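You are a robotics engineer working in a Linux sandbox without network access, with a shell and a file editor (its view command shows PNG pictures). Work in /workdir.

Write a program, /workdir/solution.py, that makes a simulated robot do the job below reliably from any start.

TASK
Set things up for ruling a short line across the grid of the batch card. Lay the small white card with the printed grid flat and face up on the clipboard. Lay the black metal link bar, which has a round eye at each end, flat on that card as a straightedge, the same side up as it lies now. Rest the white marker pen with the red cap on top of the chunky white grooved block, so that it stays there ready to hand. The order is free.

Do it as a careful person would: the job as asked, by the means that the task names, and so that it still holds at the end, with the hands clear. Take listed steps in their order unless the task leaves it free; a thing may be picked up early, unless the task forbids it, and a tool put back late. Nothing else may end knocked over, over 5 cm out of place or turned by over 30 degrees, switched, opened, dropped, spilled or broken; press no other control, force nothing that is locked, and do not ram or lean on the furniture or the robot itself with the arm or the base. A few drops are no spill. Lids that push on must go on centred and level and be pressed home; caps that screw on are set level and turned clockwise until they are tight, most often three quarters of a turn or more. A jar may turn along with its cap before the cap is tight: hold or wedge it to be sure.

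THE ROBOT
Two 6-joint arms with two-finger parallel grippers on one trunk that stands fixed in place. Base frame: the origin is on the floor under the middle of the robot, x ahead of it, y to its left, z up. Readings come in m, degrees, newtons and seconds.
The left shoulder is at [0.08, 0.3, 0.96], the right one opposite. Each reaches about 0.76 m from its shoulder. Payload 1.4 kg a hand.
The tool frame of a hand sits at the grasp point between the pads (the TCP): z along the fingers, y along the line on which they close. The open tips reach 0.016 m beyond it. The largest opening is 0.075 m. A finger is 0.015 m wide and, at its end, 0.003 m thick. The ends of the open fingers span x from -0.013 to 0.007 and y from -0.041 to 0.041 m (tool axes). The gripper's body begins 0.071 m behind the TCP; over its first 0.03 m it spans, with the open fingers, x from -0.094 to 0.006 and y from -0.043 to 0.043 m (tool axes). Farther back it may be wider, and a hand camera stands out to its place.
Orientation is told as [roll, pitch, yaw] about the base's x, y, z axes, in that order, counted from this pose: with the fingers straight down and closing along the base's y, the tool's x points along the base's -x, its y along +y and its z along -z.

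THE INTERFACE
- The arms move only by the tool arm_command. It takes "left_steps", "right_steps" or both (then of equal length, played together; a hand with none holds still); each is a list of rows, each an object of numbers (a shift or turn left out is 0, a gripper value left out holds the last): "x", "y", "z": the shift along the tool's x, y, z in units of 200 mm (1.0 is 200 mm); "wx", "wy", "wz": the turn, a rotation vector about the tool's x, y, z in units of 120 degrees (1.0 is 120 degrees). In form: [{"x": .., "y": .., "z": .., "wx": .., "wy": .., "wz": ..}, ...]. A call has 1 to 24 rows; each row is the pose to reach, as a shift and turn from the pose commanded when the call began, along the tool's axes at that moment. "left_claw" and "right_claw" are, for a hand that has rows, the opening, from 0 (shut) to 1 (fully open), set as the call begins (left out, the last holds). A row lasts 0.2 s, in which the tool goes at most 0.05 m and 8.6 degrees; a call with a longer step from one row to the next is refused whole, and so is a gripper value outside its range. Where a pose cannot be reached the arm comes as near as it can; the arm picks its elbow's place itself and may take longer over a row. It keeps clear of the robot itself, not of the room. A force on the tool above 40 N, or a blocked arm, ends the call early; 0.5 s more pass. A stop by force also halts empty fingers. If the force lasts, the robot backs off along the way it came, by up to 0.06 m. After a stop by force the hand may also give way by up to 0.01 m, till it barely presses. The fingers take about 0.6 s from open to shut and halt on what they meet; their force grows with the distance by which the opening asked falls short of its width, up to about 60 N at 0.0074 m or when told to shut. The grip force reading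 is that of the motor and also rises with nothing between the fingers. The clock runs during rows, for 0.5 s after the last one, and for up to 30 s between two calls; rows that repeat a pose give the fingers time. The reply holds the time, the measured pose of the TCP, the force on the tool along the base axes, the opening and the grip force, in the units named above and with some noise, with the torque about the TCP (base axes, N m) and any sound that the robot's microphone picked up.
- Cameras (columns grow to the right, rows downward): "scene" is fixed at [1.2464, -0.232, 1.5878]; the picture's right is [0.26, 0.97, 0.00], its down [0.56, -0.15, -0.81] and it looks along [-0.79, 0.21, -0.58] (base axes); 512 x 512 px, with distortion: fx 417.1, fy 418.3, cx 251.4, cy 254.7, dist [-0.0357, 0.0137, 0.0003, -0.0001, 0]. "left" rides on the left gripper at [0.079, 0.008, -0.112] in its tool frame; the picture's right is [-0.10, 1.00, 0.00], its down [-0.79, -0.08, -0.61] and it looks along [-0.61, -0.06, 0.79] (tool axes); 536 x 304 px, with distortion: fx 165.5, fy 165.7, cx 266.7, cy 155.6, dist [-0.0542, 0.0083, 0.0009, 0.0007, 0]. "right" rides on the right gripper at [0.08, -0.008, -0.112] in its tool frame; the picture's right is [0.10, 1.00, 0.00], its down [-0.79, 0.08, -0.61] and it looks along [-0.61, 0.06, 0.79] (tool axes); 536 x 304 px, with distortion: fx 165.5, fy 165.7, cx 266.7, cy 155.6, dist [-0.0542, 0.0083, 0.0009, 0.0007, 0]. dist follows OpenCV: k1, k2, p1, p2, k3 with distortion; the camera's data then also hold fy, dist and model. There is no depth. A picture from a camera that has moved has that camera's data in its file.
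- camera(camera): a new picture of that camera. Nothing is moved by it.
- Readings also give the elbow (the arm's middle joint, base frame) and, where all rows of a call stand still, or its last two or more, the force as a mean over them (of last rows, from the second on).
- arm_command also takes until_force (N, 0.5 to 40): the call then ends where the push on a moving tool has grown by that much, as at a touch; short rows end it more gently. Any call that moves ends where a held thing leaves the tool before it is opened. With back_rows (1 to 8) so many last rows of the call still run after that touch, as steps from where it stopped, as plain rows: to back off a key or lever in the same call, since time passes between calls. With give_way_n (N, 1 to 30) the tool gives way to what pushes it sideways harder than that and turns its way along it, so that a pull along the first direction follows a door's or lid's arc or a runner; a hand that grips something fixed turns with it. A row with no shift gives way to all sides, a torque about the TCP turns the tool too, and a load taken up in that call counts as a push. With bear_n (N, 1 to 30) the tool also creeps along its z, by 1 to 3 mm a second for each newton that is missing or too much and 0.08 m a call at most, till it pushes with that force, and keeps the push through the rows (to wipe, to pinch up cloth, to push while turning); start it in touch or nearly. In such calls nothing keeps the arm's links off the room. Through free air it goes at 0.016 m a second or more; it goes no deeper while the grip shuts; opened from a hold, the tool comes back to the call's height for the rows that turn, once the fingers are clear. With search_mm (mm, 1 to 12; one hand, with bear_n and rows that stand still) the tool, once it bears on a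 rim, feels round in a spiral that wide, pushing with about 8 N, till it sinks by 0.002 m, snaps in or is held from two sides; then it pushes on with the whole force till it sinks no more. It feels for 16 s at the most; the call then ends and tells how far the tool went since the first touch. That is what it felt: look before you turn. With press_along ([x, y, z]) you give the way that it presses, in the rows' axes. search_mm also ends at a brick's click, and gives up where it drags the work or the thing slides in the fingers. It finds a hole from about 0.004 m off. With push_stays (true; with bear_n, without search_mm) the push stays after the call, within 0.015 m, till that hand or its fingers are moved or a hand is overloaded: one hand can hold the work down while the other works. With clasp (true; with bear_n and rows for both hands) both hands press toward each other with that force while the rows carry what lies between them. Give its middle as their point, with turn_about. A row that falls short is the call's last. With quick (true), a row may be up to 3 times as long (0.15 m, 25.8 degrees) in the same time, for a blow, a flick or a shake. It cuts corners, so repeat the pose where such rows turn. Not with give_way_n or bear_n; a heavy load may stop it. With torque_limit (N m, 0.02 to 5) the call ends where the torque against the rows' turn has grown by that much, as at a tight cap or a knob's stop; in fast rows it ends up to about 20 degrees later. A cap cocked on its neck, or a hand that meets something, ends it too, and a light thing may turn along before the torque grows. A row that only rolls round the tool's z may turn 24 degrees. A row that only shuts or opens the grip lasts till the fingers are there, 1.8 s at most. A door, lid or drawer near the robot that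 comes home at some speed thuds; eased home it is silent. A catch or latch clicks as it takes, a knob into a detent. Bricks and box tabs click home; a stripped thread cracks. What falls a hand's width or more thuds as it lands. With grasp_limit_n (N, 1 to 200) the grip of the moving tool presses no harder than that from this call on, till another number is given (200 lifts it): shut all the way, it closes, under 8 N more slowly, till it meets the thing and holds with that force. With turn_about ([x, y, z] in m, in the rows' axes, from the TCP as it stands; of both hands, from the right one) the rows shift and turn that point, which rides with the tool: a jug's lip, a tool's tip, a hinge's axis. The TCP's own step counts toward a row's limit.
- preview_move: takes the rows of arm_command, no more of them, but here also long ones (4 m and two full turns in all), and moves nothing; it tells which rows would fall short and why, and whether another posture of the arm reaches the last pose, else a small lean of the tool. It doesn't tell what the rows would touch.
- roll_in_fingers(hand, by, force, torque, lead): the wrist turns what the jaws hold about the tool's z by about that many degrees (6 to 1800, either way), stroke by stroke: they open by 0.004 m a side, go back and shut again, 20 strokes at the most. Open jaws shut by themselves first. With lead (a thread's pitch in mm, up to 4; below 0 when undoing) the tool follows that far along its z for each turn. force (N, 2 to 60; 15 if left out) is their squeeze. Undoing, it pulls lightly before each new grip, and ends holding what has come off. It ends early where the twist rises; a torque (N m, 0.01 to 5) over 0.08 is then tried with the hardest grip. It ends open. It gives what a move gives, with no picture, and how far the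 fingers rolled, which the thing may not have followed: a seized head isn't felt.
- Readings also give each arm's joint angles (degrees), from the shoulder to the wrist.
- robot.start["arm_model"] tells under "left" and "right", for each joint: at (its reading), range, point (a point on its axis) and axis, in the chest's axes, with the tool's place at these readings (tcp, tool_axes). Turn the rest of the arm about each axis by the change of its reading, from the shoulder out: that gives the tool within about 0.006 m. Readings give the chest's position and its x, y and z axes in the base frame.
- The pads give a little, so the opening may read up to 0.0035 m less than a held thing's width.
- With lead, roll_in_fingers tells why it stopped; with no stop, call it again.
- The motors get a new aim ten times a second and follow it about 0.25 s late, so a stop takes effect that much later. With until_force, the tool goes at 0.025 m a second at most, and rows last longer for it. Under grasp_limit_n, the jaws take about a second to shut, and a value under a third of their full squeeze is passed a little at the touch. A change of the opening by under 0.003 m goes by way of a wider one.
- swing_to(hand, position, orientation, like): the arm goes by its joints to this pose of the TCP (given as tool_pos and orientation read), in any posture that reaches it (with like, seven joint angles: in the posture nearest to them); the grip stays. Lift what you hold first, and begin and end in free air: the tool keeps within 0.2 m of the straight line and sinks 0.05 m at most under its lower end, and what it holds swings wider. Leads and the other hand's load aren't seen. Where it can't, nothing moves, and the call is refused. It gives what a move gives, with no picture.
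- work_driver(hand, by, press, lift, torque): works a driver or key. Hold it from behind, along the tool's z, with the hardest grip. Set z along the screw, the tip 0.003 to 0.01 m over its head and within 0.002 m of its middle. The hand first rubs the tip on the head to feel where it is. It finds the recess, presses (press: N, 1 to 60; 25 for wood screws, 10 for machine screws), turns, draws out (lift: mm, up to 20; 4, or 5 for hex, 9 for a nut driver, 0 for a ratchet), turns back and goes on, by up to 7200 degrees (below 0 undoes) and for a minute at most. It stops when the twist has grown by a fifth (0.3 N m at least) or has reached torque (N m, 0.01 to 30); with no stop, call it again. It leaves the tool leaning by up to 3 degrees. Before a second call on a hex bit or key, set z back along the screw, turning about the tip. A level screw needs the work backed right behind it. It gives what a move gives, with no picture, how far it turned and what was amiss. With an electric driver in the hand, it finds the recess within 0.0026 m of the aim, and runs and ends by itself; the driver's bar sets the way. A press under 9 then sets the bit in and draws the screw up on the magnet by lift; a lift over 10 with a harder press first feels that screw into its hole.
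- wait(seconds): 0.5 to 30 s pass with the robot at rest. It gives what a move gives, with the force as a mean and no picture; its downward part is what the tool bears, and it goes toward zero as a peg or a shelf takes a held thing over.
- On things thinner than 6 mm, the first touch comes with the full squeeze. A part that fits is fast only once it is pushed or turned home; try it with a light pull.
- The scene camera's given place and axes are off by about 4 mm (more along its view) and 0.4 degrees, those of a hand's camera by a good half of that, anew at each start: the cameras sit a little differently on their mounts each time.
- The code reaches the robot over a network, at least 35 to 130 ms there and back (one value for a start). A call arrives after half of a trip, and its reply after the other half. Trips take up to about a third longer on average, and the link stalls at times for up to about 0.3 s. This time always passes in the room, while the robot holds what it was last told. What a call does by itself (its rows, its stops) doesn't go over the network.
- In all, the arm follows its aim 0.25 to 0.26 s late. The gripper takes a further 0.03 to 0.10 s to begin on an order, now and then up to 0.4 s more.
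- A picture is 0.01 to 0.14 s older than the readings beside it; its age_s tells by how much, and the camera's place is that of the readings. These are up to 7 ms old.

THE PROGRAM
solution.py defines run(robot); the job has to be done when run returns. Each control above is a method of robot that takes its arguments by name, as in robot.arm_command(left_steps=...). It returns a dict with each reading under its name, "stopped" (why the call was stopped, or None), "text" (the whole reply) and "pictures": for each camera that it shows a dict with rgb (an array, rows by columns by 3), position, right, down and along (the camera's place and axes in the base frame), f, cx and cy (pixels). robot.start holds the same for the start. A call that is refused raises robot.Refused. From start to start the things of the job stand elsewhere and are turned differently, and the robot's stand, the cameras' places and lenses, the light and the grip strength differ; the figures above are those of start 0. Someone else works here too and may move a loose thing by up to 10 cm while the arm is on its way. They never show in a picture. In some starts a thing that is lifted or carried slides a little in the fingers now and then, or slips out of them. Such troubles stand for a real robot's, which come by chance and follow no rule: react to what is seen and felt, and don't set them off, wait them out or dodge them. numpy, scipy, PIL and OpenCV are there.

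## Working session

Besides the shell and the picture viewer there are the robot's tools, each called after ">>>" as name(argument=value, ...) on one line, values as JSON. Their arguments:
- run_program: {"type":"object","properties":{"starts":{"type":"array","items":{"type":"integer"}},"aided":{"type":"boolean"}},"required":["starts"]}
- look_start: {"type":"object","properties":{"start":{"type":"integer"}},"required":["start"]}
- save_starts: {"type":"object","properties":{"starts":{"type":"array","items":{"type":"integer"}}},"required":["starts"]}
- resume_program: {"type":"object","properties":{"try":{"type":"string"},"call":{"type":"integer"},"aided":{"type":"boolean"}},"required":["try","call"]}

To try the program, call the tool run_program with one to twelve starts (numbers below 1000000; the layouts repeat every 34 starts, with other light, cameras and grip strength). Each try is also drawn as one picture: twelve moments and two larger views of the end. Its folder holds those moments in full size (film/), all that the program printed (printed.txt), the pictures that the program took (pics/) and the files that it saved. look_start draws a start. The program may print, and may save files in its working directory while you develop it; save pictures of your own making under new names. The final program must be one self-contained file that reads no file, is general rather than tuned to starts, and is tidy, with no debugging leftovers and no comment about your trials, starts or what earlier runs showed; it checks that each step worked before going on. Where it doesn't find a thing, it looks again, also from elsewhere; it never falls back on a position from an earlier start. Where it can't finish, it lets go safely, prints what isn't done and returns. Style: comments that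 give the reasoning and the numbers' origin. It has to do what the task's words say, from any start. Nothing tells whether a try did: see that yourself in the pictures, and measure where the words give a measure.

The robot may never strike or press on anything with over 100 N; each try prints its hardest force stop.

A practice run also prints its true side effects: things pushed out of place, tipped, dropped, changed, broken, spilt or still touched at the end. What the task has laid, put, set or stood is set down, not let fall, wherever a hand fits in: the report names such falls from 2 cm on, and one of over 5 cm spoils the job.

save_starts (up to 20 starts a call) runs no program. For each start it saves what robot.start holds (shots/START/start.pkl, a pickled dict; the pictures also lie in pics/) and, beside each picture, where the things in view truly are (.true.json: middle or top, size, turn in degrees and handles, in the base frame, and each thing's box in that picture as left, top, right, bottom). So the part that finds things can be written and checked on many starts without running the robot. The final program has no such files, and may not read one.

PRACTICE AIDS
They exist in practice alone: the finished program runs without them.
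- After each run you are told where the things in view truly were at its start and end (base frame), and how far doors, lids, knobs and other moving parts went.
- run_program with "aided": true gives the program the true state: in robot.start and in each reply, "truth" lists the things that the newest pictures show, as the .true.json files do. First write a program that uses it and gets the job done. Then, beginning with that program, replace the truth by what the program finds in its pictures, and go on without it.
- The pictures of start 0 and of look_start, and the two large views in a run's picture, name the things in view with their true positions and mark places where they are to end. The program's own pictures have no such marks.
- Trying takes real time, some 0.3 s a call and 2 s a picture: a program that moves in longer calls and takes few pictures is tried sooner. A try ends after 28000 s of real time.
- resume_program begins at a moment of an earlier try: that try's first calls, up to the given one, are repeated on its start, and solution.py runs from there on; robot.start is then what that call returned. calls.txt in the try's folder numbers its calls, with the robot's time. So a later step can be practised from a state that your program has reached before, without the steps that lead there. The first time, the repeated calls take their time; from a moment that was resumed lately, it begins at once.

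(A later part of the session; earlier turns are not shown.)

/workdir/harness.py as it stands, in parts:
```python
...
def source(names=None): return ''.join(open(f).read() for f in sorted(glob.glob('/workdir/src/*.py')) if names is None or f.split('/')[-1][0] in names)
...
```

```bash
cd /workdir && cat src/e_arm.py
```

```text
# ------------------------------------------------------------------------------------------
# Moving an arm
# ------------------------------------------------------------------------------------------

FULL_OPENING = 0.075
STEADY_REACH = 0.02                  # with less reach to spare the arm begins to wobble


def finger_points(width):
    """Points along the fingers' outer edges, in tool axes."""
    return np.vstack([np.linspace(finger[1], finger[base], 6)
                      for finger in finger_corners(width) for base in (3, 5)])


# The rest of the hand as balls (x, y, z, radius) in tool axes: body, camera, wrist.
HAND_BALLS = np.vstack([grid([-0.004, -0.044, -0.084], [-0.038, 0, 0.038], [-0.08, -0.1], 0.01),
                        grid(0.079, [-0.016, 0.016], -0.112, 0.02),
                        grid(-0.044, 0, [-0.13, -0.17, -0.21], 0.042)])


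def clearance(poses, points, boxes, radii=0.0):
    """For each pose, the least distance from the points that ride with it to the boxes."""
    least = np.full(poses.shape[:-2], np.inf)
    for pose, low, high in boxes:
        local = apply(np.float32(inverse(pose) @ poses), np.float32(points))
        outside = np.maximum(np.float32(low) - local, local - np.float32(high))
        distance = norm(np.maximum(outside, 0), axis=-1) + np.minimum(outside.max(-1), 0)
        least = np.minimum(least, (distance - radii).min(-1))
    return least


def fine_way(poses):
    """The straight lines from each pose to the next, in steps of 3 mm or 2 degrees."""
    way = [poses[0]]
    for start, end in zip(poses, poses[1:]):
        count = int(apart(end, start) / 0.003) + 1
        way.extend(moved(start, np.outer(np.arange(1, count + 1) / count, difference(end, start))))
    return np.array(way)


class Arm:
    """Takes true poses, and turns them into commands for the soft, slightly miscalibrated arm."""

    def __init__(self, world, hand):
        self.world, self.hand = world, hand
        self.command = self.reading              # rows count from the last commanded pose
        self.calibrated = False
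        self.least_width = 0.0                   # fingers that close further have lost their load

    @property
    def reading(self):
        return read_pose(self.world.reply, self.hand)

    @property
    def pose(self):
        return self.world.true_pose(self.hand, self.reading)

    @property
    def width(self):
        return self.world.reply[self.hand + "_width"]

    @property
    def holding(self):
        return len(self.world.loads[self.hand]) > 0

    def reach(self, poses):
        """Reach to spare at these poses in m, below 0 if they cannot be reached, be it by the arm
        as it is or as its controller takes it to be. A degree from a joint's limit counts as 2 mm."""
        angles, spare = joints(self.hand, np.stack([poses, self.world.reading_for(self.hand, poses)]))
        return np.minimum(spare, (JOINT_LIMITS - abs(angles)).min(-1) / 500).min(0)

    def raised(self, pose, by):
        """The pose lifted, and drawn in or tilted forward as far as elbow and wrist need up there."""
        inward, tilt = grid(np.arange(0, 0.16, 0.002), np.arange(0, 31, 2)).T
        ahead, left, up = turn("z", heading_to(self.hand, place(pose)))[:3, :3].T
        poses = moved(pose, np.hstack([by * up - np.outer(inward, ahead), -np.outer(tilt, left)]))
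        angles, spare = joints(self.hand, np.stack([poses, self.world.reading_for(self.hand, poses)]))
        spare = np.minimum(spare, (JOINT_LIMITS[3] - angles[..., 3]) / 250).min(0)
        return poses[np.argmax(np.minimum(spare, min(0.006 + by / 5, STEADY_REACH)) - inward / 50 - tilt / 5000)]

    def play(self, commands, opening=None, **options):
        """Send commanded poses as rows, 24 to a call. False if a call was cut short."""
        if opening is not None:
            options[self.hand + "_claw"] = float(np.clip(opening / FULL_OPENING, 0, 1))
        # A row beyond a joint's range would end the call.
        commands = tool_pose(self.hand, joints(self.hand, np.array(commands))[0].clip(1 - JOINT_LIMITS, JOINT_LIMITS - 1))
        for part in np.split(commands, range(24, len(commands), 24)):
            rows = difference(inverse(self.command) @ part, np.eye(4)) / np.repeat([0.2, 120], 3)
            options[self.hand + "_steps"] = [dict(zip(("x", "y", "z", "wx", "wy", "wz"), row)) for row in rows.tolist()]
            reply = self.world.reply = self.world.robot.arm_command(**options)
            if self.holding and (self.width < self.least_width or "left the tool" in reply["text"]):
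                self.world.loads[self.hand] = NO_LOAD
            if reply["stopped"] or "out of reach" in reply["text"]:
                # The reply tells where a stop leaves the command: at the tool, or beside it on the way.
                way = fine_way([self.command, *part])
                at_tool = "the measured one" in reply["text"]
                self.command = self.reading if at_tool else way[apart(way, self.reading).argmin()]
                return False
            self.command = part[-1]
        return True

    def follow(self, commands, step, **options):
        """Through these commanded poses at up to step metres a row, starting and ending gently."""
        way = fine_way([self.command, *commands])
        changes, angles = difference(way[1:], way[:-1]), joints(self.hand, way)[0]
        # Near full stretch a few mm are many degrees at the elbow, and what the joints are off
        # from their readings changes fast. The hand strays by centimetres if that is hurried.
        offsets = joints(self.hand, self.world.true_pose(self.hand, way))[0] - angles
        rows = np.cumsum(np.max([norm(changes[:, :3], axis=1) / step, norm(changes[:, 3:], axis=1) / min(8.0, 500 * step),
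                                 abs(np.diff(angles[:, 2])) / 8, abs(np.diff(offsets, axis=0)).max(1) / 0.8], 0) + 1e-9)
        count = int(rows[-1]) + 1
        speeds = np.convolve(np.ones(count), np.ones(min(count, 5)))         # the arm sways once in five rows
        reached = np.interp(np.cumsum(speeds) / speeds.sum() * rows[-1], np.r_[0, rows], np.arange(len(way)))
        index = np.minimum(reached.astype(int), len(changes) - 1)
        return self.play(moved(way[index], changes[index] * (reached - index)[:, None]), **options)

    def move(self, *poses, step=0.03, **options):
        """Through these poses on straight lines; friction leaves the hand up to a centimetre off."""
        return self.follow(self.world.reading_for(self.hand, np.array(poses)), step, **options)

    def nudge(self, *poses, step=0.01, **options):
        """Like move, but keeps the lead that the command has over the hand, so it ends closer."""
        lead = np.clip(difference(self.command, self.reading), *np.outer([-1, 1], np.repeat([0.025, 7], 3)))
        return self.follow(moved(self.world.reading_for(self.hand, np.array(poses)), lead), step, **options)

    def settle(self, pose, height_within=0.008):
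        """Close in on a pose. Friction leaves a dead band of 8 mm in height but of only 2 mm
        across, so the height is left alone unless it matters."""
        for _ in range(4):
            miss = difference(pose, self.pose)
            miss[2] *= abs(miss[2]) > height_within
            miss[3:] *= norm(miss[3:]) > 1.5
            if norm(miss) < 0.002:
                break
            self.nudge(moved(self.pose, miss))

    def grip(self, opening, **options):
        self.world.loads[self.hand] = NO_LOAD
        return self.play([self.command] * 4, opening, **options)

    def take(self, load, widths, force):
        """Shut the fingers. They hold the load if they come to rest between these two widths."""
        if self.grip(0, grasp_limit_n=force) and widths[0] < self.width < widths[1]:
            self.world.loads[self.hand], self.least_width = load, widths[0]
        return self.holding

    def travel(self, goal, but=(), **options):
        """Up, across and down, everywhere as low as leaves 2.5 cm of room, as one carries what may
        be dropped. The way across is straight in the joints, so all of it can be reached."""
        world, boxes = self.world, self.world.obstacles(but)
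        points = np.vstack([finger_points(self.width), finger_points(options.get("opening", self.width)),
                            world.loads[self.hand]])
        heights = BENCH_TOP + np.arange(0.04, 0.18, 0.015)
        ends = np.array([[self.raised(pose, max(0, height - place(pose)[2])) for height in heights]
                         for pose in (self.pose, goal)])
        angles = joints(self.hand, world.reading_for(self.hand, ends))[0]
        ways = world.true_pose(self.hand, tool_pose(self.hand, np.linspace(*angles, 24)))     # one for each height
        room = np.minimum(clearance(ways, points, boxes), clearance(ways, HAND_BALLS[:, :3], boxes, HAND_BALLS[:, 3]))
        needed = heights[np.argmax(np.minimum(room, 0.025) - heights / 100, 1)]
        # Ramps at 45 degrees lead up to and down from each obstacle, with a step to spare.
        along = np.r_[0, np.cumsum(apart(ways[1:, 0], ways[:-1, 0]))]
        levels = np.interp((maximum_filter(needed, 3) - abs(along - along[:, None])).max(1), heights, range(len(heights)))
        below, above = (ways[range(len(ways)), rounded(levels).astype(int)] for rounded in (np.floor, np.ceil))
        return self.move(*moved(below, difference(above, below) * (levels % 1)[:, None]), goal, step=0.04, **options)

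    def touch_down(self, pose, deepest=0.04):
        """Lower the hand to this pose and on, till the command is past the dead band and the hand
        sinks no more. At 0.5 N a mm that presses with about 3 N, less than the force readings
        could show. Returns how far above the pose the hand came to rest."""
        lead = difference(self.command, self.reading) * (1, 1, 0, 0, 0, 0)
        self.follow([moved(self.world.reading_for(self.hand, pose), lead)], 0.008)
        for _ in range(9):
            before = self.pose
            if difference(pose, before)[2] > deepest:
                break
            miss = np.clip(difference(pose, before), -0.003, 0.003)
            self.follow([shift(miss[0] / 2, miss[1] / 2, -0.005) @ self.command], 0.01)
            if difference(before, self.pose)[2] < 0.0015 and difference(self.reading, self.command)[2] > 0.012:
                break
        return difference(self.pose, pose)[2]

    def ease_off(self):
        """Take the push off whatever the hand rests on, without moving it."""
        self.follow([self.reading], 0.01)
```

```bash
cd /workdir && cat src/f_job.py
```

```text
# ------------------------------------------------------------------------------------------
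# Looking round
# ------------------------------------------------------------------------------------------


class NotDone(Exception):
    """A part of the job cannot be finished."""


def corners(name, inset=0.0):
    x, y = np.subtract(HALF_SIZE[name], inset)
    return grid([-x, x], [-y, y], 0)


def hand_room(world, poses, width, but=()):
    """How clear the hand is of everything; the fingertips may touch the bench's top."""
    boxes = world.obstacles(but)
    return np.minimum(clearance(poses, finger_points(width), boxes[1:]),
                      clearance(poses, HAND_BALLS[:, :3], boxes, HAND_BALLS[:, 3]))


def look_at(arm, point, roll=0.0, radius=0.075):
    """Take a picture from the pose that shows a circle round a point largest."""
    x, y, z, tilt = grid(np.arange(-0.24, 0.09, 0.02), np.arange(-0.16, 0.17, 0.02),
                         [1.0, 1.03, 1.06, 1.09], np.arange(5, 51, 5)).T
    poses = shift(point[0] + x, point[1] + y, z) @ pointing(heading_to(arm.hand, point), tilt, roll)
    poses = poses[arm.reach(poses) > STEADY_REACH]
    poses = poses[hand_room(arm.world, poses, FULL_OPENING) > 0.025]
    if len(poses):
        cameras = poses @ arm.world.mounts[arm.hand]
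        seen = apply(inverse(cameras), point + np.array(arc(0, radius, 0)))
        across, down = (np.degrees(np.arctan2(seen[..., i], seen[..., 2])) for i in (0, 1))
        # The picture begins 42 degrees above its middle, and the fingers at the middle.
        outside = np.maximum(np.maximum(abs(across) - 48, abs(down + 19) - 20), 0).max(-1)
        rays = place(cameras) - point
        arm.travel(poses[np.argmax(np.log(rays[:, 2] / norm(rays, axis=1)**2) - outside / 10)], opening=FULL_OPENING)
    return arm.world.look(arm.hand)


def find(arm, name):
    """Record a thing from a fresh, close picture, and return that. It is sought where it was
    last, then with the scene camera, then all along the arm's half of the bench."""
    world = arm.world

    def look(pose, roll=0.0):
        if name in world.SLOTS:                  # the large things need a wider view
            return look_at(arm, place(pose) + (0, 0, 0.04), roll, 0.13)
        return look_at(arm, place(pose), roll)

    def close_views():
        if name in world.things:
            yield look(world.things[name])
        if world.spot(world.look("scene"), name, None, any_form=True):
            yield look(world.things[name])
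        if name in world.things:
            yield from (look(world.things[name], roll) for roll in (90, -90))
        for view in other_views():
            if world.spot(view, name, None, any_form=True):
                yield from (look(world.things[name], roll) for roll in (0, 90, -90))

    def other_views():
        arm.travel(parked(arm))
        yield world.look("scene")
        for x, y in grid([0.1, 0.2], {"left": [-0.07, -0.22, -0.4], "right": [-0.73, -0.55, -0.4]}[arm.hand]):
            yield look(world.things["bench"] @ shift(x, y))

    for view in close_views():
        if world.spot(view, name, any_form=True):
            world.unsure.discard(name)
            return view
    raise NotDone(f"the {name} cannot be found")


def confirm(world, view, name):
    """Check that a thing is still there, in this picture or else with the scene camera."""
    return world.spot(view, name, 0) or world.spot(world.look("scene"), name)


def survey(left, right):
    """Find the bench and what lies on it. The scene camera stands anywhere in the room, so an
    arm may be in its way: it looks again once the arms are parked, and then the hands look."""
    world = left.world

    def views():
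        yield world.look("scene")
        for arm in (left, right):                # the hands begin below the bench's top
            arm.move(shift(z=0.1) @ arm.pose, parked(arm))
        yield world.look("scene")
        for hand in ARM_FOOT:
            if "bench" not in world.things:
                yield world.look(hand)

    for view in views():
        if "bench" not in world.things:
            # The robot stands square to the bench, with the corner somewhere ahead of its left arm.
            score, bench = view.search(SHAPES["bench"], lambda x, y, yaw: lying(x, y, BENCH_TOP, yaw),
                                       (0.35, 0.2, 0), (0.7, 0.62, 0), view.clear)
            if score < GOOD_FIT["bench"]:
                continue
            world.note("bench", bench)
        for name in ("block", "clipboard"):
            if name not in world.things:
                world.spot(view, name)
    if "bench" not in world.things:
        raise NotDone("the bench cannot be found")
    for name in ("block", "clipboard"):
        if name not in world.things:
            find(left, name)
    view = world.look("scene")
    for name in ("card", "link", "marker"):
        world.spot(view, name)


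def calibrate(arm):
    """Pictures with the wrist rolled both ways tell the joints' offsets apart."""
    point = place(arm.world.things["bench"] @ shift(0.07, {"left": -0.2, "right": -0.62}[arm.hand]))
    for roll in (0, 80, -80):
        look_at(arm, point, roll)
    arm.calibrated = True


def bring_over(arm, name, landing, support=None):
    """Carry the held thing to 3 cm above landing(), and follow its support if that has been moved."""
    for _ in range(3):
        aim = landing()
        arrived = arm.travel(arm.raised(aim, 0.03), [name])
        if not arm.holding:
            break
        view = arm.world.look(arm.hand)
        if support:
            confirm(arm.world, view, support)
        if arrived and apart(landing(), aim) < 0.025:
            break
    return arm.holding


def note_fall(arm, name, grip):
    """A thing that has slipped out is first sought right under the hand."""
    pose = arm.pose @ inverse(grip)
    arm.world.things[name] = arm.world.resting(name, *grid(*place(pose)[:2], yaw_of(pose)).T)[0]
    arm.world.unsure.add(name)


def parked(arm):
    """In front of its shoulder, short of the bench, where the other arm never comes."""
    return shift(0.3, ARM_FOOT[arm.hand][1] * 1.1, 1.01) @ pointing(0, 15)


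# ------------------------------------------------------------------------------------------
# The card. It is wider than the fingers open and too thin to pinch off the bench, so it is
# slid out over the front edge with a fingertip and taken by the part that overhangs.
# ------------------------------------------------------------------------------------------

CARD_FACE = grid(np.linspace(-1, 1, 64), np.linspace(-1, 1, 39), 0) * (*HALF_SIZE["card"], 0)    # 2 mm apart
CARD_THICKNESS = 0.0015
TIP = (0.003, 0.0, 0.016)            # the middle of the shut fingertips, in tool axes
PINCH_OPENING = 0.055                # keeps the lower finger above the rim's lower edge
STAND_OFF = 0.04                     # from the pinch, to clear the overhang on the way down
# The (swerve from the arm's heading, tilt, roll) in which a fingertip can draw a thing along.
# From 45 degrees of tilt on it rides on its smooth back edge instead of its pad, unless the
# hand is rolled sideways. Pressing adds up to 6 degrees.
PRESSES = np.vstack([grid(range(-40, 41, 20), range(15, 36, 5), 0), grid(range(-40, 41, 20), range(20, 56, 5), [-85, 85])])


def with_tip_at(point, orientation):
    return shift(*np.moveaxis(point, -1, 0)) @ orientation @ shift(*np.negative(TIP))


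def plan_press(arm, way, support_edge):
    """The pose in which the shut fingers best press on the card to draw it by this shift."""
    world, card = arm.world, arm.world.things["card"]
    x, y, index = grid(np.linspace(-0.05, 0.05, 11), np.linspace(-0.025, 0.025, 7), range(len(PRESSES))).T
    swerve, tilt, roll = PRESSES[index.astype(int)].T
    spots = place(card @ shift(x, y, CARD_THICKNESS))
    poses = with_tip_at(spots, pointing(heading_to(arm.hand, place(card)) + swerve, tilt, roll))
    stroke = np.stack([poses, shift(*way) @ poses])
    # The finger creeps ahead on the card by about a third of the way, so it starts at the back.
    on_card = HALF_SIZE["card"] - abs(world.local("card", [spots, spots + (*way / 3, 0)])[..., :2])
    merit = (np.minimum(spots[:, 0] + min(1.4 * way[0], 0) - support_edge, 0.045)
             + np.minimum(on_card.min((0, 2)), 0.025) / 2
             + 5 * np.minimum(arm.reach(stroke).min(0), STEADY_REACH)
             + 3 * np.minimum(hand_room(world, stroke, 0).min(0), 0.012)
             - (tilt + abs(swerve) + abs(roll)) / 1e4)
    print("press", swerve[merit.argmax()], tilt[merit.argmax()], roll[merit.argmax()], merit.max().round(3))  #DBG
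    return poses[merit.argmax()]


def slide_card(arm, way_to_go, support_edge):
    """Press on the card and draw it along, watching it. way_to_go(world) gives the shift still
    needed. The finger stays 2 cm behind x = support_edge, or the card would tip over that edge."""
    world = arm.world
    card, way = world.things["card"], way_to_go(world)
    press = plan_press(arm, way, support_edge)
    arm.travel(arm.raised(press, 0.03), opening=0.002)
    seen = world.spot(world.look(arm.hand), "card")
    drift = difference(world.things["card"], card)
    if not seen or norm(drift[:2]) > 0.015:
        return
    arm.touch_down(shift(*drift[:2]) @ press)
    for _ in range(7):
        way, tip = way_to_go(world), apply(arm.pose, [TIP])
        way *= min(1, 0.045 / (norm(way) + 1e-9))
        if (norm(way) < 0.003 or tip[0, 0] + way[0] < support_edge + 0.02
                or (HALF_SIZE["card"] - abs(world.local("card", tip)[0, :2])).min() < 0.005):
            break
        arm.follow([shift(*way) @ arm.command], 0.008)
        if not world.spot(world.look(arm.hand), "card", 0.06):
            break
    arm.ease_off()
    arm.move(arm.raised(arm.pose, 0.04), step=0.015)


def way_to_overhang(world):
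    """The shift that leaves the card sticking out between the red tag and the fixture: by 22 mm
    when it lies along the edge, which keeps its middle 16 mm inside, and by up to 28 mm otherwise."""
    card = inverse(world.things["bench"]) @ world.things["card"]
    x, y, _ = place(card)
    extent = x - apply(card, corners("card"))[:, 0].min()
    return np.array([max(extent - 0.028, 0.016) - x, np.clip(y, -0.76, -0.7) - y])


def card_goal(world, yaw):
    """Where the card should lie when turned so: on the clipboard's near side, for a lead crosses
    its far side, and as far left as the clip allows, for the left arm has to reach it."""
    board = world.things["clipboard"]
    board = lying(*place(board)[:2], PAPER_TOP, wrap(yaw_of(board), 180))
    extent = apply(turn("z", yaw - yaw_of(board)), corners("card")).max(-2)
    x = np.maximum(extent[..., 0] - 0.106, -0.055)
    return board @ lying(x, 0.095 - extent[..., 1], 0, yaw - yaw_of(board))


def letting_go(tip, heading, roll):
    """The hand stood up steeply and 3 cm open, with the lower fingertip just above this point."""
    orientation = pointing(heading, 42, roll)
    return with_tip_at(tip + (0, 0, 0.004), orientation) @ shift(y=0.015 * np.sign(orientation[..., 2, 1]))


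def plan_pinch(arm):
    """The pinch and the turn in the air that best line the card up with the left arm, which can
    lay the link only roughly pointing away from its shoulder. Returns pose, heading, roll, turn."""
    world = arm.world
    card = world.things["card"]
    face = apply(card, CARD_FACE)
    middle = np.average(face, 0, np.maximum(-world.local("bench", face)[:, 0], 0))       # of the overhang
    front = middle[0] - world.local("bench", [middle])[0, 0]
    rim = face[abs(face[:, 1] - middle[1]) < 0.002, 0].min()
    spot = np.array([min(front - 0.003, rim + 0.024), middle[1], BENCH_TOP])
    heading, tilt, roll, turned = grid(range(-35, 36, 5), range(62, 83, 4), [-90, 90], range(-60, 141, 5)).T
    pinches = with_tip_at(spot + (0, 0, 0.005), pointing(heading, tilt, roll))
    goals = card_goal(world, yaw_of(card) + turned)
    tips = place(goals @ inverse(card) @ shift(*spot))
    skew = wrap(yaw_of(goals) - heading_to("left", place(card_goal(world, -30.0))), 180)
    cost = (skew / 12)**2 + (heading / 18)**2 + ((82 - tilt) / 15)**2
    for poses, width in ((pinches, PINCH_OPENING), (shift(-STAND_OFF) @ pinches, PINCH_OPENING),
                         (with_tip_at(tips + (0, 0, 0.04), pointing(heading + turned, 64, roll)), 0),
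                         (shift(z=0.01) @ letting_go(tips, heading + turned, roll), 0)):
        cost += lack(arm.reach(poses), 0.01, 0.003) + lack(hand_room(world, poses, width), 0.015, 0.004)
    best = cost.argmin()
    print("pinch", heading[best], tilt[best], roll[best], turned[best], round(cost[best], 1), "goal", place(goals[best]) * 1000, yaw_of(goals[best]).round())  #DBG
    return pinches[best], heading[best], roll[best], turned[best]


def pinch_card(arm, pinch, level):
    """Take the overhang, one finger above and one below. Returns the tool's pose in the card's
    frame, in which it has the level orientation, or None if the fingers have missed."""
    world = arm.world
    before = shift(-STAND_OFF) @ pinch
    arm.grip(0, grasp_limit_n=200)
    empty = arm.width                            # the card adds little more than a millimetre to this
    arm.travel(shift(z=0.06) @ before, opening=PINCH_OPENING)
    world.look(arm.hand)
    arm.move(before)
    world.look(arm.hand)
    arm.settle(before, 0.004)
    if not arm.nudge(pinch) or difference(arm.command, arm.reading)[0] > 0.005:
        arm.move(shift(-0.008) @ arm.pose)       # the lower finger has met the bench's rim
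    world.look(arm.hand)  #DBG
    grip = inverse(world.things["card"]) @ with_tip_at(np.append(apply(arm.pose, [TIP])[0, :2], BENCH_TOP), level)
    if not arm.take(apply(inverse(grip), corners("card")), (empty + 0.0005, empty + 0.008), 200):
        arm.grip(PINCH_OPENING)
        arm.move(before, shift(z=0.06) @ before, step=0.015)
        return None
    # In over the bench at once, so that the card cannot fall to the floor.
    arm.move(shift(0.01, 0, 0.04) @ pinch, shift(0.05, 0, 0.065) @ pinch, step=0.015)
    return grip


def carry_card(arm):
    """Take the card from the bench's edge to the clipboard."""
    world = arm.world
    pinch, heading, roll, turned = plan_pinch(arm)
    grip = pinch_card(arm, pinch, pointing(heading, 90, roll))
    if not arm.holding:
        return
    heading, yaw = heading + turned, yaw_of(world.things["card"]) + turned
    length, ahead = world.loads[arm.hand][:, 2].max() - TIP[2], turn("z", heading)[:3, 0]

    def landing():
        """The far edge lands first, with the card as flat as the hand's body allows."""
        slopes = np.arange(18.0, 36, 2)
        rise = np.outer(1 - np.cos(np.radians(slopes)), ahead) + np.outer(np.sin(np.radians(slopes)), (0, 0, 1))
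        poses = with_tip_at(apply(card_goal(world, yaw) @ grip, [TIP]) + length * rise, pointing(heading, 90 - slopes, roll))
        return poses[np.argmax(np.minimum(hand_room(world, poses, 0), 0.018) + np.minimum(arm.reach(poses), 0.005))]

    if bring_over(arm, "card", landing, "clipboard"):
        arm.nudge(landing())
        arm.settle(landing(), 0.003)
    if not arm.holding:
        return note_fall(arm, "card", grip)
    world.look(arm.hand)  #DBG
    # The near edge rides down on the lower finger, which is then stood up steeply and drawn
    # away: on a shallow slope the pad's friction would take the card along.
    world.things["card"] = card_goal(world, yaw)
    steep = letting_go(apply(world.things["card"] @ grip, [TIP])[0], heading, roll)
    arm.grip(0.012)
    arm.nudge(steep, step=0.006, opening=0.03)
    world.look(arm.hand)  #DBG
    arm.nudge(shift(*-0.04 * ahead[:2], 0.008) @ steep)
    world.look(arm.hand)  #DBG
    arm.move(arm.raised(arm.pose, 0.05))


def way_to_goal(world):
    return place(card_goal(world, yaw_of(world.things["card"])) - world.things["card"])[:2]


def lay_card(arm):
    """Each round looks where the card is and does the next thing, which also mends any mishap."""
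    world, corrections = arm.world, 0
    for _ in range(14):
        confirm(world, find(arm, "card"), "clipboard")
        face = world.local("clipboard", apply(world.things["card"], CARD_FACE))
        past_rim = (abs(face[:, :2]) - HALF_SIZE["clipboard"]).max(1)
        if past_rim.min() < -0.015:
            flat = past_rim.max() < 0 and clearance(np.eye(4), face, [(np.eye(4), *CLIP)]) > 0
            # Near its goal it is handiest for the left arm, but that is not worth more than two tries.
            if flat and (corrections > 1 or (abs(way_to_goal(world)) < (0.02, 0.025)).all()):
                return
            slide_card(arm, way_to_goal, place(world.things["clipboard"])[0] - HALF_SIZE["clipboard"][0])
            corrections += 1
        elif way_to_overhang(world)[0] < -0.005 or abs(way_to_overhang(world)[1]) > 0.02:
            slide_card(arm, way_to_overhang, place(world.things["bench"])[0])
        else:
            carry_card(arm)
    raise NotDone("it cannot be got to lie flat there")
```

```bash
cd /workdir && cat src/g_rods.py src/h_run.py
```

```text
# ------------------------------------------------------------------------------------------
# Link and marker. They lie near the end of the left arm's reach, where the hand has to be
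# tilted forward and can turn but little, so the grip is chosen to suit both ends of the way.
# ------------------------------------------------------------------------------------------

# Where a thing can be held: (place along it, width there, greatest skew of the fingers, cost).
# Near its centre of mass is best. The link's round eyes can be gripped askew, to draw it nearer.
EYE_HOLDS = [(-0.0485, 0.022, 30, 12), (0.043, 0.032, 45, 12)]
SHANK_HOLDS = [(-0.004, 0.0187, 0, 1.5), (-0.018, 0.0173, 0, 4)]
EDGE_HOLDS = [(x, 0.014, 0, cost) for x, _, _, cost in SHANK_HOLDS + EYE_HOLDS[:1]]
HOLDS = {"link": [(0.006, 0.02, 0, 0)] + SHANK_HOLDS + EYE_HOLDS, "link, bush down": SHANK_HOLDS + EYE_HOLDS,
         "link, bush left": EDGE_HOLDS, "link, bush right": EDGE_HOLDS,
         "marker": [(x / 1000, 0.018, 0, (x / 22)**2) for x in (-52, -40, -25, -12, 0, 8, 33, 43, 54)]}
# A link that lies wrong is let go rolled by so many degrees, past its balance (about 32 degrees
# on edge, 40 upside down), so that it tips a quarter turn toward the right side up.
TIPPING = {"link, bush left": [50], "link, bush right": [-50], "link, bush down": [-56, 56]}
CENTRE_OF_MASS = 0.008                           # toward the big eye or the cap
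BUSH = (0.031, -0.012, 0), (0.055, 0.012, 0.026)         # it sits loose in the link, so it is not pressed on
MIDDLE_HEIGHT = {"link": 0.007, "marker": 0.009}
EASY_LEAN = {"link": 8, "marker": 14}            # a round barrel minds a sideways lean less
SUPPORT = {"card": "clipboard", "link": "card", "marker": "block"}
CHEAP_ENOUGH, HOPELESS = 9, 200


def grips(name, form):
    """Tool poses in the thing's frame with the lower fingertip on the bench; widths; costs."""
    along, width, cost, skew, end, tilt, lean = np.vstack([
        grid(x, width, cost, np.arange(-skew, skew + 1, 15), [0, 180], np.arange(-15, 52, 3), np.arange(-45, 46, 5))
        for x, width, skew, cost in HOLDS[form]]).T
    leaned = lying(along, 0, MIDDLE_HEIGHT[name], end + skew) @ turn("x", lean)
    poses = leaned @ pointing(0, tilt) @ shift(0, 0, -0.007)
    lowest = apply(poses, [(0.007, 0, 0.016), (-0.005, 0, 0.016)])[..., 2].min(1) - abs(poses[:, 2, 1]) * (width / 2 + 0.003)
    poses[:, :3, 3] -= leaned[:, :3, 2] * (lowest / leaned[:, 2, 2])[:, None]
    if name == "link":                           # the upper finger has to meet the lower half of its flank
        cost += lack(MIDDLE_HEIGHT[name], width * abs(poses[:, 2, 1]), 0.0005)
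    return poses, width, cost + (lean / EASY_LEAN[name])**2 + (skew / 30)**2 + ((tilt - 28) / 35)**2


def awkwardness(arm, poses, widths, but):
    """A cost for hand poses that are nearly out of reach or close to something."""
    reach, room = arm.reach(poses), np.full(poses.shape[:-2], -1.0)
    widths = np.broadcast_to(widths, room.shape)
    for width in np.unique(widths):
        chosen = (widths == width) & (reach > 0.001)
        room[chosen] = hand_room(arm.world, poses[chosen], width, but)
    # The hand's place is known to about 4 mm, so less room than that is a likely touch.
    return lack(reach, STEADY_REACH, 0.008) + lack(room, 0.012, 0.004) + lack(room, 0.004, 0.0012)


def final_places(world, name):
    """Poses in which the thing may end, and their costs."""
    if world.forms[name] in TIPPING:             # round the card there is room for the hand to lean
        x, skew, roll = grid([-0.02, 0, 0.02], np.arange(0, 360, 15), TIPPING[world.forms[name]]).T
        return (world.things["card"] @ lying(x, 0, 0.009, skew) @ turn("x", roll),
                (wrap(skew, 180) / 60)**2 + (x / 0.02)**2)
    if name == "link":                           # along the card; up to 24 degrees off it still lies wholly on it
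        x, y, skew, end = grid([-0.008, 0, 0.008], 0, np.arange(-42, 43, 6), [0, 180]).T
        return world.things["card"] @ lying(x, y, CARD_THICKNESS, skew + end), (skew / 12)**2 + (x / 0.008)**2
    x, end = grid(np.arange(-0.04, 0.041, 0.01), [0, 180]).T         # along the block's low lane
    return world.things["block"] @ lying(x, -0.02, BLOCK_TOP - BENCH_TOP, end), (x / 0.035)**2


def handy_places(world, name):
    """Free places on the bench at which the thing can be gripped anew, and their costs."""
    x, y, skew, end = grid(np.arange(0.075, 0.24, 0.03), np.arange(-0.13, -0.04, 0.02), np.arange(-60, 61, 20), [0, 180]).T
    poses = world.things["bench"] @ lying(x, y, 0, skew + end)
    outline = grid(np.linspace(-1, 1, 9), [-1, 1], 0) * (*HALF_SIZE[name], 0)
    room = clearance(poses, outline, world.obstacles([name])[1:])
    cost = (lack(0.62, place(poses)[:, 0], 0.02) + ((y + 0.07) / 0.03)**2 + lack(room, 0.04, 0.01)
            + norm(place(poses - world.things[name]), axis=1) / 0.1)
    keep = np.flatnonzero(room > 0.008)
    keep = keep[np.argsort(cost[keep])[:84]]     # the six best spots, in all their turns
    return poses[keep], cost[keep] + (skew[keep] / 12)**2


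def rated_places(arm, name, places, poses, widths):
    """The places, and the cost of laying the thing there with each of these grips."""
    goals, costs = places(arm.world, name)
    but = [name, SUPPORT[name]] if places is final_places else [name]
    return goals, (costs + awkwardness(arm, goals[:, None] @ poses, widths + 0.01, but).T).T


def plan_move(arm, name, places):
    """The cheapest (cost, grip, width) that takes the thing from where it lies to one of the places."""
    poses, widths, costs = grips(name, arm.world.forms[name])
    costs = costs + awkwardness(arm, arm.world.things[name] @ poses, widths + 0.018, [name])
    keep = np.argsort(costs)[:500]
    poses, widths = poses[keep], widths[keep]
    costs = costs[keep] + rated_places(arm, name, places, poses, widths)[1].min(0, initial=1e9)
    return costs.min(), poses[costs.argmin()], widths[costs.argmin()]


def plan_drag(arm, name):
    """A (press, shift) with which a fingertip draws the thing to where it is much easier to
    grip, or None. This takes less reach than a grip, and hardly any room beside the thing."""
    world, thing = arm.world, arm.world.things[name]
    poses, widths, costs = grips(name, world.forms[name])
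    poses, widths, costs = (values[costs < 25] for values in (poses, widths, costs))
    orientations = pointing(heading_to(arm.hand, place(thing)) + PRESSES[:, 0], *PRESSES[:, 1:].T)
    flat = world.forms[name] == "link"

    def grip_cost(pose):
        return (costs + awkwardness(arm, pose @ poses, widths + 0.018, [name])).min()

    least, best = min(grip_cost(thing) - 6, HOPELESS), None
    for lever, course, length in grid([0.005, 0.053], range(75, 286, 15), [0.04, 0.09]):
        # Drawn so far from its centre of mass, a rod with a sliding radius of 4 cm trails like a cart.
        along, askew = CENTRE_OF_MASS - lever, np.radians(wrap(yaw_of(thing) - course - 180))
        ahead, gone = turn("z", course)[:3, 0], np.linspace(0, length, 6)
        swing = 2 * np.arctan(np.tan(askew / 2) * np.exp(-gone * lever / (lever**2 + 0.04**2))) - askew
        stroke = shift(*np.outer(ahead, gone))
        track = stroke @ thing @ shift(along) @ turn("z", np.degrees(swing)) @ shift(-along)
        on_bench = (world.local("bench", place(track))[-1, :2] * (1, -1)).min() > 0.04
        free = clearance(track[2:], body(name), world.obstacles([name])[1:]).min() > 0
        # The finger presses on a flat top, a little behind the middle line since it creeps ahead.
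        # What has no flat top can only be pushed broadside on, from behind its ridge.
        if not (on_bench and free and (flat or abs(np.sin(askew)) > 0.7)):
            continue
        presses = with_tip_at(place(thing @ shift(along, 0, 0.014)) - ahead * (0.005 if flat else 0.009), orientations)
        cost = awkwardness(arm, stroke[:, None] @ presses, 0, [name]).max(0) + abs(PRESSES).sum(1) / 100
        cost += grip_cost(track[-1]) + flat * lack(clearance(presses, finger_points(0), [(thing, *BUSH)]), 0.01, 0.001)
        if cost.min() < least:
            least, best = cost.min(), (presses[cost.argmin()], stroke[-1])
            print("  drag", along, course, length, round(least, 1), PRESSES[cost.argmin()], place(track[-1]) * 1000, yaw_of(track[-1]).round())  #DBG
    return best


def choose_move(arm, name, detoured):
    """The (cost, places, grip, width) for the next move: straight to where the thing belongs, or by
    way of a handier place on the bench. One such detour mostly does all that a detour can."""
    (cost, grip, width), places = plan_move(arm, name, final_places), final_places
    if cost > CHEAP_ENOUGH * (6 if detoured else 1):
        nearer = plan_move(arm, name, handy_places)
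        if nearer[0] < cost - 3:
            (cost, grip, width), places = nearer, handy_places
    print("pick", arm.world.forms[name], round(cost, 1), places.__name__, place(grip) * 1000, np.degrees(np.arcsin(grip[2, 1])).round(), np.degrees(np.arctan2(-grip[2, 0], -grip[2, 2])).round())  #DBG
    return cost, places, grip, width


def lies_low(world, name):
    """On the bench or the clipboard, not on the block or the clip."""
    return place(world.things[name])[2] < PAPER_TOP + 0.003


def still_there(arm, name, insist):
    """Look at the thing from just above it. False if it has been moved meanwhile."""
    world, thing = arm.world, arm.world.things[name]
    # Glare can hide the thing from just this angle; if it keeps turning up here, the fingers will tell.
    seen = any(world.spot(world.look(camera), name) for camera in (arm.hand, "scene"))
    change = apart(world.things[name], thing)
    if change < 0.008:                           # that is noise, and the mean of two looks has less
        world.things[name] = moved(thing, difference(world.things[name], thing) / 2)
    return (seen or insist) and change < 0.018


def drag(arm, name, press, stroke, insist):
    world, thing = arm.world, arm.world.things[name]
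    arm.travel(arm.raised(press, 0.035), opening=0.002)
    if not still_there(arm, name, insist):
        return
    press = shift(*place(world.things[name] @ inverse(thing) @ press - press)) @ press
    arm.settle(arm.raised(press, 0.02))
    if arm.touch_down(press, 0.01) < 0.01:       # else the hand stands on something higher
        world.look(arm.hand)  #DBG
        arm.follow([stroke @ arm.command], 0.008)
        world.things[name] = stroke @ thing
        world.unsure.add(name)
    arm.ease_off()
    arm.move(arm.raised(arm.pose, 0.04), step=0.015)


def pick_up(arm, name, grip, width, insist):
    """Grip the thing and lift it. False if it has to be sought anew."""
    world = arm.world

    def opened(by):
        """The pose that keeps the lower finger of a leaning hand on the bench."""
        return shift(z=abs(grip[2, 1]) * by / 2) @ world.things[name] @ grip

    play = max((0.036, 0.028, 0.022, 0.018), key=lambda by: min(hand_room(world, opened(by), width + by, [name]), 0.01))
    hover = arm.raised(opened(play), 0.04)
    arm.travel(hover, opening=width + play)
    if not still_there(arm, name, insist):
        return False
    world.handled.add(name)
    arm.settle(arm.raised(opened(play), 0.025))
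    deepest = 0.04 if lies_low(world, name) else 0               # beside a thing that lies higher there may be no floor
    if arm.touch_down(opened(play), deepest) > 0.01:             # a finger stands on something
        arm.move(hover)
        return False
    world.look(arm.hand)  #DBG
    if abs(grip[2, 1]) > 0.2:
        arm.grip(width + 0.006)
        arm.touch_down(opened(0.006), deepest)
    if world.forms[name] in TIPPING:             # the fingertips must not end up under it
        arm.settle(shift(z=0.009) @ arm.pose, 0.003)
    # Some ten times the weight, and more where that has a lever to turn the thing in the fingers.
    force = 12 + 400 * abs(apply(grip, [(0, 0, 0.007)])[0, 0])
    if not arm.take(apply(inverse(grip), body(name)), (0.009, width + 0.009), force):
        arm.grip(arm.width + 0.012)
    arm.move(hover, step=0.012)
    return arm.holding


def set_down(arm, name, grip, places):
    """Carry the thing to the best of the places, lower it till it rests, and let go.
    False if it slips out before."""
    world, width = arm.world, arm.width

    def landing():
        """Should its support have been moved out of reach, the thing goes back on the bench."""
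        goals, costs = rated_places(arm, name, places, grip, width)
        if costs.min(initial=1e9) > HOPELESS:
            return world.things[name] @ grip
        return goals[costs.argmin()] @ grip

    if bring_over(arm, name, landing, SUPPORT[name] if places is final_places else None):
        goal = landing()
        arm.settle(arm.raised(goal, 0.015))
        if arm.holding:
            arm.touch_down(goal)
            arm.ease_off()
            world.look(arm.hand)  #DBG
            world.things[name] = goal @ inverse(grip)
    laid = arm.holding
    if not laid:
        note_fall(arm, name, grip)
    arm.grip(width + 0.013)
    # The lower finger of a leaning hand lies under the thing's flank, so the hand leaves along
    # its fingers, and level where the thing has to tip over after them.
    side = arm.pose[:3, 1]
    way = (0, 0, 1) - side * side[2]
    if laid and world.forms[name] in TIPPING and places is final_places:
        way *= (2, 2, 0.3)
    away = shift(*0.025 * way) @ arm.pose
    arm.nudge(arm.raised(away, 0), arm.raised(away, 0.025))
    return laid


def in_place(world, name):
    if name == "link":                           # both eyes rest on the card
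        eyes = world.local("card", apply(world.things["link"], [(-0.0485, 0, 0), (0.043, 0, 0)]))
        return (abs(eyes[:, :2]) < HALF_SIZE["card"]).all() and world.forms["link"] == "link"
    ends = world.local("block", apply(world.things["marker"], [(-0.04, 0, 0), (0.04, 0, 0)]))
    return (abs(ends[:, :2]) < HALF_SIZE["block"]).all() and ends[0, 2] > 0.03


def lay_rod(arm, name):
    """As with the card, each round begins with a look at where the thing really is. One that has
    slipped is set down anew even if it has fallen into its place."""
    world, laid, detoured = arm.world, True, False
    find(arm, SUPPORT[name])
    for rounds in range(14):
        view = find(arm, name)
        if laid and in_place(world, name):
            if not confirm(world, view, SUPPORT[name]):
                find(arm, SUPPORT[name])
            if in_place(world, name):
                return
        cost, places, grip, width = choose_move(arm, name, detoured)
        easier = cost > CHEAP_ENOUGH and lies_low(world, name) and plan_drag(arm, name)
        if easier:
            drag(arm, name, *easier, insist=rounds > 1)
        elif cost > HOPELESS:
            raise NotDone("it lies where the hand cannot get at it")
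        elif pick_up(arm, name, grip, width, insist=rounds > 1):
            laid = set_down(arm, name, grip, places)
            detoured = laid and places is handy_places
    raise NotDone("it cannot be got to stay there")


# ------------------------------------------------------------------------------------------
# The whole job
# ------------------------------------------------------------------------------------------


def withdraw(arm):
    """Set down whatever is still held, right where it is, and clear the bench."""
    if arm.holding:
        for _ in range(5):
            if arm.touch_down(arm.pose) > -0.02:
                break
        arm.grip(arm.width + 0.02)
    if apart(arm.pose, parked(arm)) > 0.04:
        arm.travel(parked(arm))


def attempt(arm, name):
    """Do one part of the job. Returns what keeps it from being done, or None."""
    try:
        if not arm.calibrated:
            calibrate(arm)
        if name == "card":
            lay_card(arm)
        else:
            lay_rod(arm, name)
    except (NotDone, arm.world.robot.Refused) as trouble:
        withdraw(arm)
        return trouble


def run(robot):
    world = World(robot)
    left, right = Arm(world, "left"), Arm(world, "right")
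    try:
        survey(left, right)
    except (NotDone, robot.Refused) as trouble:
        print(f"Nothing is done: {trouble}.")
        return
    troubles = {"card": attempt(right, "card")}
    withdraw(right)
    # The nearer of the two goes first, for the hand reaches over it to the other.
    rods = sorted(("link", "marker"), key=lambda name: place(world.things.get(name, shift(1.0)))[0])
    if troubles["card"]:
        rods, troubles["link"] = ["marker"], "the card is not in its place"
    for name in rods + rods[:-1]:                # the first is checked once more at the end
        troubles[name] = attempt(left, name)
    withdraw(left)
    for name, trouble in troubles.items():
        print(f"NOT DONE: the {name} is not on the {SUPPORT[name]}: {trouble}." if trouble else
              f"The {name} is on the {SUPPORT[name]}.")
```

```bash
cd /workdir && cat harness.py devsol.py devdrop.py fin.sh sm.sh ed.py res.py
```

```text
import sys,pickle,glob,traceback,numpy as np
np.set_printoptions(precision=1,suppress=True,linewidth=220)
def source(names=None): return ''.join(open(f).read() for f in sorted(glob.glob('/workdir/src/*.py')) if names is None or f.split('/')[-1][0] in names)
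N={'clipboard':'clipboard','block':'white nest block','card':'index card','link':'link arm','marker':'marker pen'}
class Rec:
    def __init__(s,robot): s.r=robot; s.log=[('start',{},robot.start)]; s.Refused=robot.Refused; s.start=robot.start; s.T={}; s.upd(robot.start)
    def upd(s,r):
        s.now={t['name']:t for t in r.get('truth',[])}; s.T.update(s.now)
    def __getattr__(s,n):
        def f(**k):
            r=getattr(s.r,n)(**k); s.log.append((n,k,r)); s.upd(r); return r
        return f
    def tr(s,n):
        t=s.now.get(N[n]); return f"{n}={t['centre']} y{t['yaw']} t{t['tilt']}" if t else n+'=?'
    def save(s): pickle.dump(s.log,open('log.pkl','wb'))
def instrument(G):
    A=G['Arm']; play=A.play
    def p2(s,c,opening=None,**k):
        r=play(s,c,opening,**k); rep=s.world.reply; lead=G['difference'](s.command,s.reading)
        who='/'.join(f.name for f in traceback.extract_stack()[-5:-1] if f.name not in('p3','follow','run','<module>','main'))
        print(f"  [{len(s.world.robot.log)-1}] {rep['time_s']:.0f}s {who} n{len(c)}",G['place'](s.pose)*1000,'lead',lead[:3]*1000,f"{np.linalg.norm(lead[3:]):.1f}",'F',np.round(rep[s.hand+'_ft_force']).astype(int),'w',round(s.width*1000,1),rep[s.hand+'_finger_force'],rep['stopped'] or '',*[l for l in rep['text'].split('\n') if not l.startswith(('left_','right_','chest','time','left joints','right joints','truth'))])
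        return r
    A.play=p2
    W=G['World']; look=W.look
    def l2(s,cam):
        v=look(s,cam); v.entry=s.robot.log[-1][1]; s.robot.log[-1][1].update(pose=v.pose,things=dict(s.things),fit=v.fit,width=s.reply.get(cam+'_width'),finds=[])
        print(f"  [{len(s.robot.log)-1}] look {cam} fit {v.fit:.2f}",s.state[s.SLOTS[cam]][-6:]*([1000]*3+[1]*3)); return v
    W.look=l2
    spot=W.spot
    def s2(s,v,name,*a,**k):
        ok=spot(s,v,name,*a,**k); sc,p,form=s.last_score; t=s.robot.now.get(N[name]); P=G['place'](p)
        v.entry["finds"].append((form,sc,p))
        print(f"      spot {form} {'ok' if ok else 'NO'} {sc:.2f}",P*1000,f"{G['yaw_of'](p):.0f}",*(('err',(P[:2]-t['centre'][:2])*1000,f"{G['wrap'](G['yaw_of'](p)-t.get('yaw',0)):.0f} tilt {t.get('tilt')} z {t['centre'][2]}") if t else ()))
        return ok
    W.spot=s2
    def l3(s,cam):
        old=dict(s.robot.T); v=l2(s,cam)
        for n,m in N.items():
            t=s.robot.now.get(m); o=s.__dict__.setdefault('_t',{}).get(m,old.get(m))
            if t: s._t[m]=t
            if t and o and (np.abs(np.subtract(t['centre'],o['centre'])).max()>.0015 or t.get('yaw')!=o.get('yaw') or t.get('tilt')!=o.get('tilt')): print('      TRUE',s.robot.tr(n))
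        return v
    W.look=l3
def main(G,robot):
    out=sys.stdout; sys.stdout=open('out.txt','w',1); r=Rec(robot)
    try: G['real_run'](r)
    except Exception: traceback.print_exc(file=sys.stdout); print(traceback.format_exc()[-120:],file=out)
    finally: r.save()
def restore(G,robot,run,call):
    """world and arms as they were after that call of a run (through the logs of resumed runs too)"""
    import os
    class R:
        def camera(s,camera): return s.r
        def wait(s,seconds): return s.last
    f=f'/workdir/v/st_{run}_{call}.pkl'
    if not os.path.exists(f):
        L=pickle.load(open(f'/workdir/runs/{run}/log.pkl','rb')); rb=R(); rb.last=rb.start=L[0][2]; w=G['World'](rb); cmd={h:G['read_pose'](rb.start,h) for h in('left','right')}
        for n,k,rep in L[:call+1]:
            if n=='arm_command':
                rb.last=w.reply=rep; h='left' if 'left_steps' in k else 'right'; r=k[h+'_steps'][-1]
                cmd[h]=G['read_pose'](rep,h) if rep['stopped'] else cmd[h]@G['moved'](np.eye(4),np.array([r[a] for a in("x","y","z","wx","wy","wz")])*np.repeat([.2,120],3))
            if n=='camera' and 'block' in k['things']:
                if not w.things:
                    for m in('bench','clipboard','block'): w.note(m,k['things'][m])
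                rb.r=rep; w.look(k['camera'])
                for m in('card','link','marker'):
                    if m in k['things']: w.things[m]=k['things'][m]
                for m,sc,p in k['finds']:
                    if sc>.7 and m in('card','link','marker'): w.things[m]=p
        del w.robot; pickle.dump((w.__dict__,cmd),open(f,'wb'))
    d,cmd=pickle.load(open(f,'rb')); w=G['World'].__new__(G['World']); w.forms={n:n for n in N}; w.handled=set(); w.unsure=set(); w.__dict__.update(d); w.robot=robot
    arms={h:G['Arm'](w,h) for h in cmd}
    for h in cmd: arms[h].command=cmd[h]
    return w,arms
def resumed(G,robot,run,call,f):
    w,arms=restore(G,None,run,call); instrument(G)
    def go(r): w.robot=r; f(w,arms['left'],arms['right'])
    G['real_run']=go; main(G,robot)
def butterfingers(G,plan):
    """test rig: plan = {name: (share of the carry, roll)}; the fingers open there, once"""
    A=G['Arm']; play=A.play; plan=dict(plan)
    def p3(s,c,opening=None,**k):
        f=sys._getframe(1)
        while f and f.f_code.co_name!='bring_over': f=f.f_back
        if f and s.holding and f.f_locals['name'] in plan:
            share,roll=plan.pop(f.f_locals['name']); play(s,c[:max(1,int(len(c)*share))],opening,**k)
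            if roll:
                ax=s.command[:3,0]*(1,1,0); ax/=np.linalg.norm(ax); play(s,[G['moved'](s.command,np.r_[0,0,.02,ax*roll]*t) for t in np.linspace(0,1,9)[1:]])
            s.world.loads[s.hand]=G['NO_LOAD']; play(s,[s.command]*3,.05); play(s,[s.command]*3,0); print('      TEST DROP'); return False
        return play(s,c,opening,**k)
    A.play=p3

def drops(G,plan):
    """test rig: plan = {name: [share, ...]}; the fingers open at that share of successive long carries"""
    A=G['Arm']; play=A.play
    def p3(s,c,opening=None,**k):
        f=sys._getframe(1)
        while f and f.f_code.co_name!='bring_over': f=f.f_back
        if f and s.holding and plan.get(f.f_locals['name']) and len(c)>9 and ',' not in s.world.forms[f.f_locals['name']]:
            n=max(1,int(len(c)*plan[f.f_locals['name']].pop(0))); play(s,c[:n],opening,**k)
            s.world.loads[s.hand]=G['NO_LOAD']; play(s,c[n:n+2],s.width+.006); play(s,[s.command]*2,0); print('      TEST DROP'); return False
        return play(s,c,opening,**k)
    A.play=p3
import sys; sys.path.insert(0,'/workdir')
import harness
open('all.py','w').write(harness.source())
exec(compile(harness.source(),'all.py','exec')); harness.instrument(globals()); real_run=run
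def run(robot): harness.main(globals(),robot)
import sys; sys.path.insert(0,'/workdir')
import harness
open('all.py','w').write(harness.source())
exec(compile(harness.source(),'all.py','exec')); harness.instrument(globals()); real_run=run
def run(robot):
    g=np.random.default_rng(int(abs(robot.start['pictures']['scene']['f'])*1000))
    harness.drops(globals(),{n:list(g.uniform(.2,.75,c)) for n,c in (('link',2),('marker',2),('card',1))})
    harness.main(globals(),robot)
#!/bin/bash
# fin.sh NNN : one line per start
for d in runs/$1_*; do echo "$(basename $d): $(grep -E '^(pick |The |NOT|Noth|Trace|press|pinch)|TEST DROP|left the tool|exp/drag n|rod/drag n|stopped' $d/out.txt | sed -E 's/.*TEST DROP.*/DROP/; s/.*left the tool.*/SLIP/; s/^ *\[([0-9]+)\].*stopped.*/STOP\1/; s/^ *\[([0-9]+)\].*drag n.*/drag\1/; s/^press.*/p/; s/^pinch.*/P/; s/^pick //; s/link, bush //; s/ (f|h)(inal|andy)_places.*/\1/; s/\.[0-9]//; s/The (.).* is on the.*/\1+/; s/^marker /m/; s/^link /l/' | tr '\n' ' ' | cut -c1-330)"; done
#!/bin/bash
# sm.sh rundir from to [pattern]: compact log
awk -v a=${2:-0} -v b=${3:-9999} '{ if (match($0,/^  \[[0-9]+\]/)) n=substr($0,4,RLENGTH-4)+0; if (n>=a && n<=b) print (match($0,/^  \[/)?"":n" ") $0 }' runs/$1/out.txt | grep -E "${4:-.}" | sed -E 's/ +/ /g; s/\[ /[/g; s/ \]/]/g; s/([0-9])\.[0-9]?([] ])/\1\2/g; s/lay_(rod|card)\///; s/(fit [0-9.]+) .*/\1/; s/ tilt 0 z [0-9.]+//' | cut -c1-220
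import glob
def rep(key,old,new,cnt=1):
    f=glob.glob(f'/workdir/src/{key}_*.py')[0]; s=open(f).read(); assert old in s,(key,old[:60]); open(f,'w').write(s.replace(old,new) if cnt==0 else s.replace(old,new,cnt))
def between(key,a,b,new):
    f=glob.glob(f'/workdir/src/{key}_*.py')[0]; s=open(f).read(); i=s.index(a); j=s.index(b,i) if b else len(s); open(f,'w').write(s[:i]+new+s[j:])
# res.py RUN CALL 'code' : writes solution.py for resume_program
import sys,textwrap
from harness import *
import harness
exec(source()); harness.restore(globals(),None,sys.argv[1],int(sys.argv[2]))
open('solution.py','w').write(f'''import sys; sys.path.insert(0,'/workdir')
import harness
open('all.py','w').write(harness.source())
exec(compile(harness.source(),'all.py','exec'))
def exp(world,left,right):
    left.calibrated=right.calibrated=True
{textwrap.indent(sys.argv[3],'    ')}
def run(robot): harness.resumed(globals(),robot,{sys.argv[1]!r},{sys.argv[2]},exp)
''')
```

```bash
cd /workdir && cat > head.txt <<'EOF'
"""Set things up for ruling a line: the batch card on the clipboard, the link bar on the card,
and the marker pen on the grooved block.

Things are found by fitting their outlines and contrasts to the pictures. The same fits to the
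bench, the clipboard and the block tell how far each hand really is from its readings. The right
hand slides the card over the bench's edge, pinches it there and lays it on the clipboard; the left
hand then moves the link and the marker. Every step begins with a new look, and a part of the job
counts as done only once it has been seen to be done.
"""
EOF
cat > build.py <<'EOF'
import harness
s=open('head.txt').read()+''.join(l for l in harness.source().splitlines(True) if not l.rstrip().endswith('#DBG'))
compile(s,'x','exec'); open('solution.py','w').write(s); open('final.py','w').write(s)
print(len(s.splitlines()),'lines; longer than 120:',sum(len(l)>120 for l in s.splitlines()))
EOF
python build.py; python -m pyflakes solution.py 2>&1 | head
```

```text
1650 lines; longer than 120: 9
python3.13: No module named pyflakes
```

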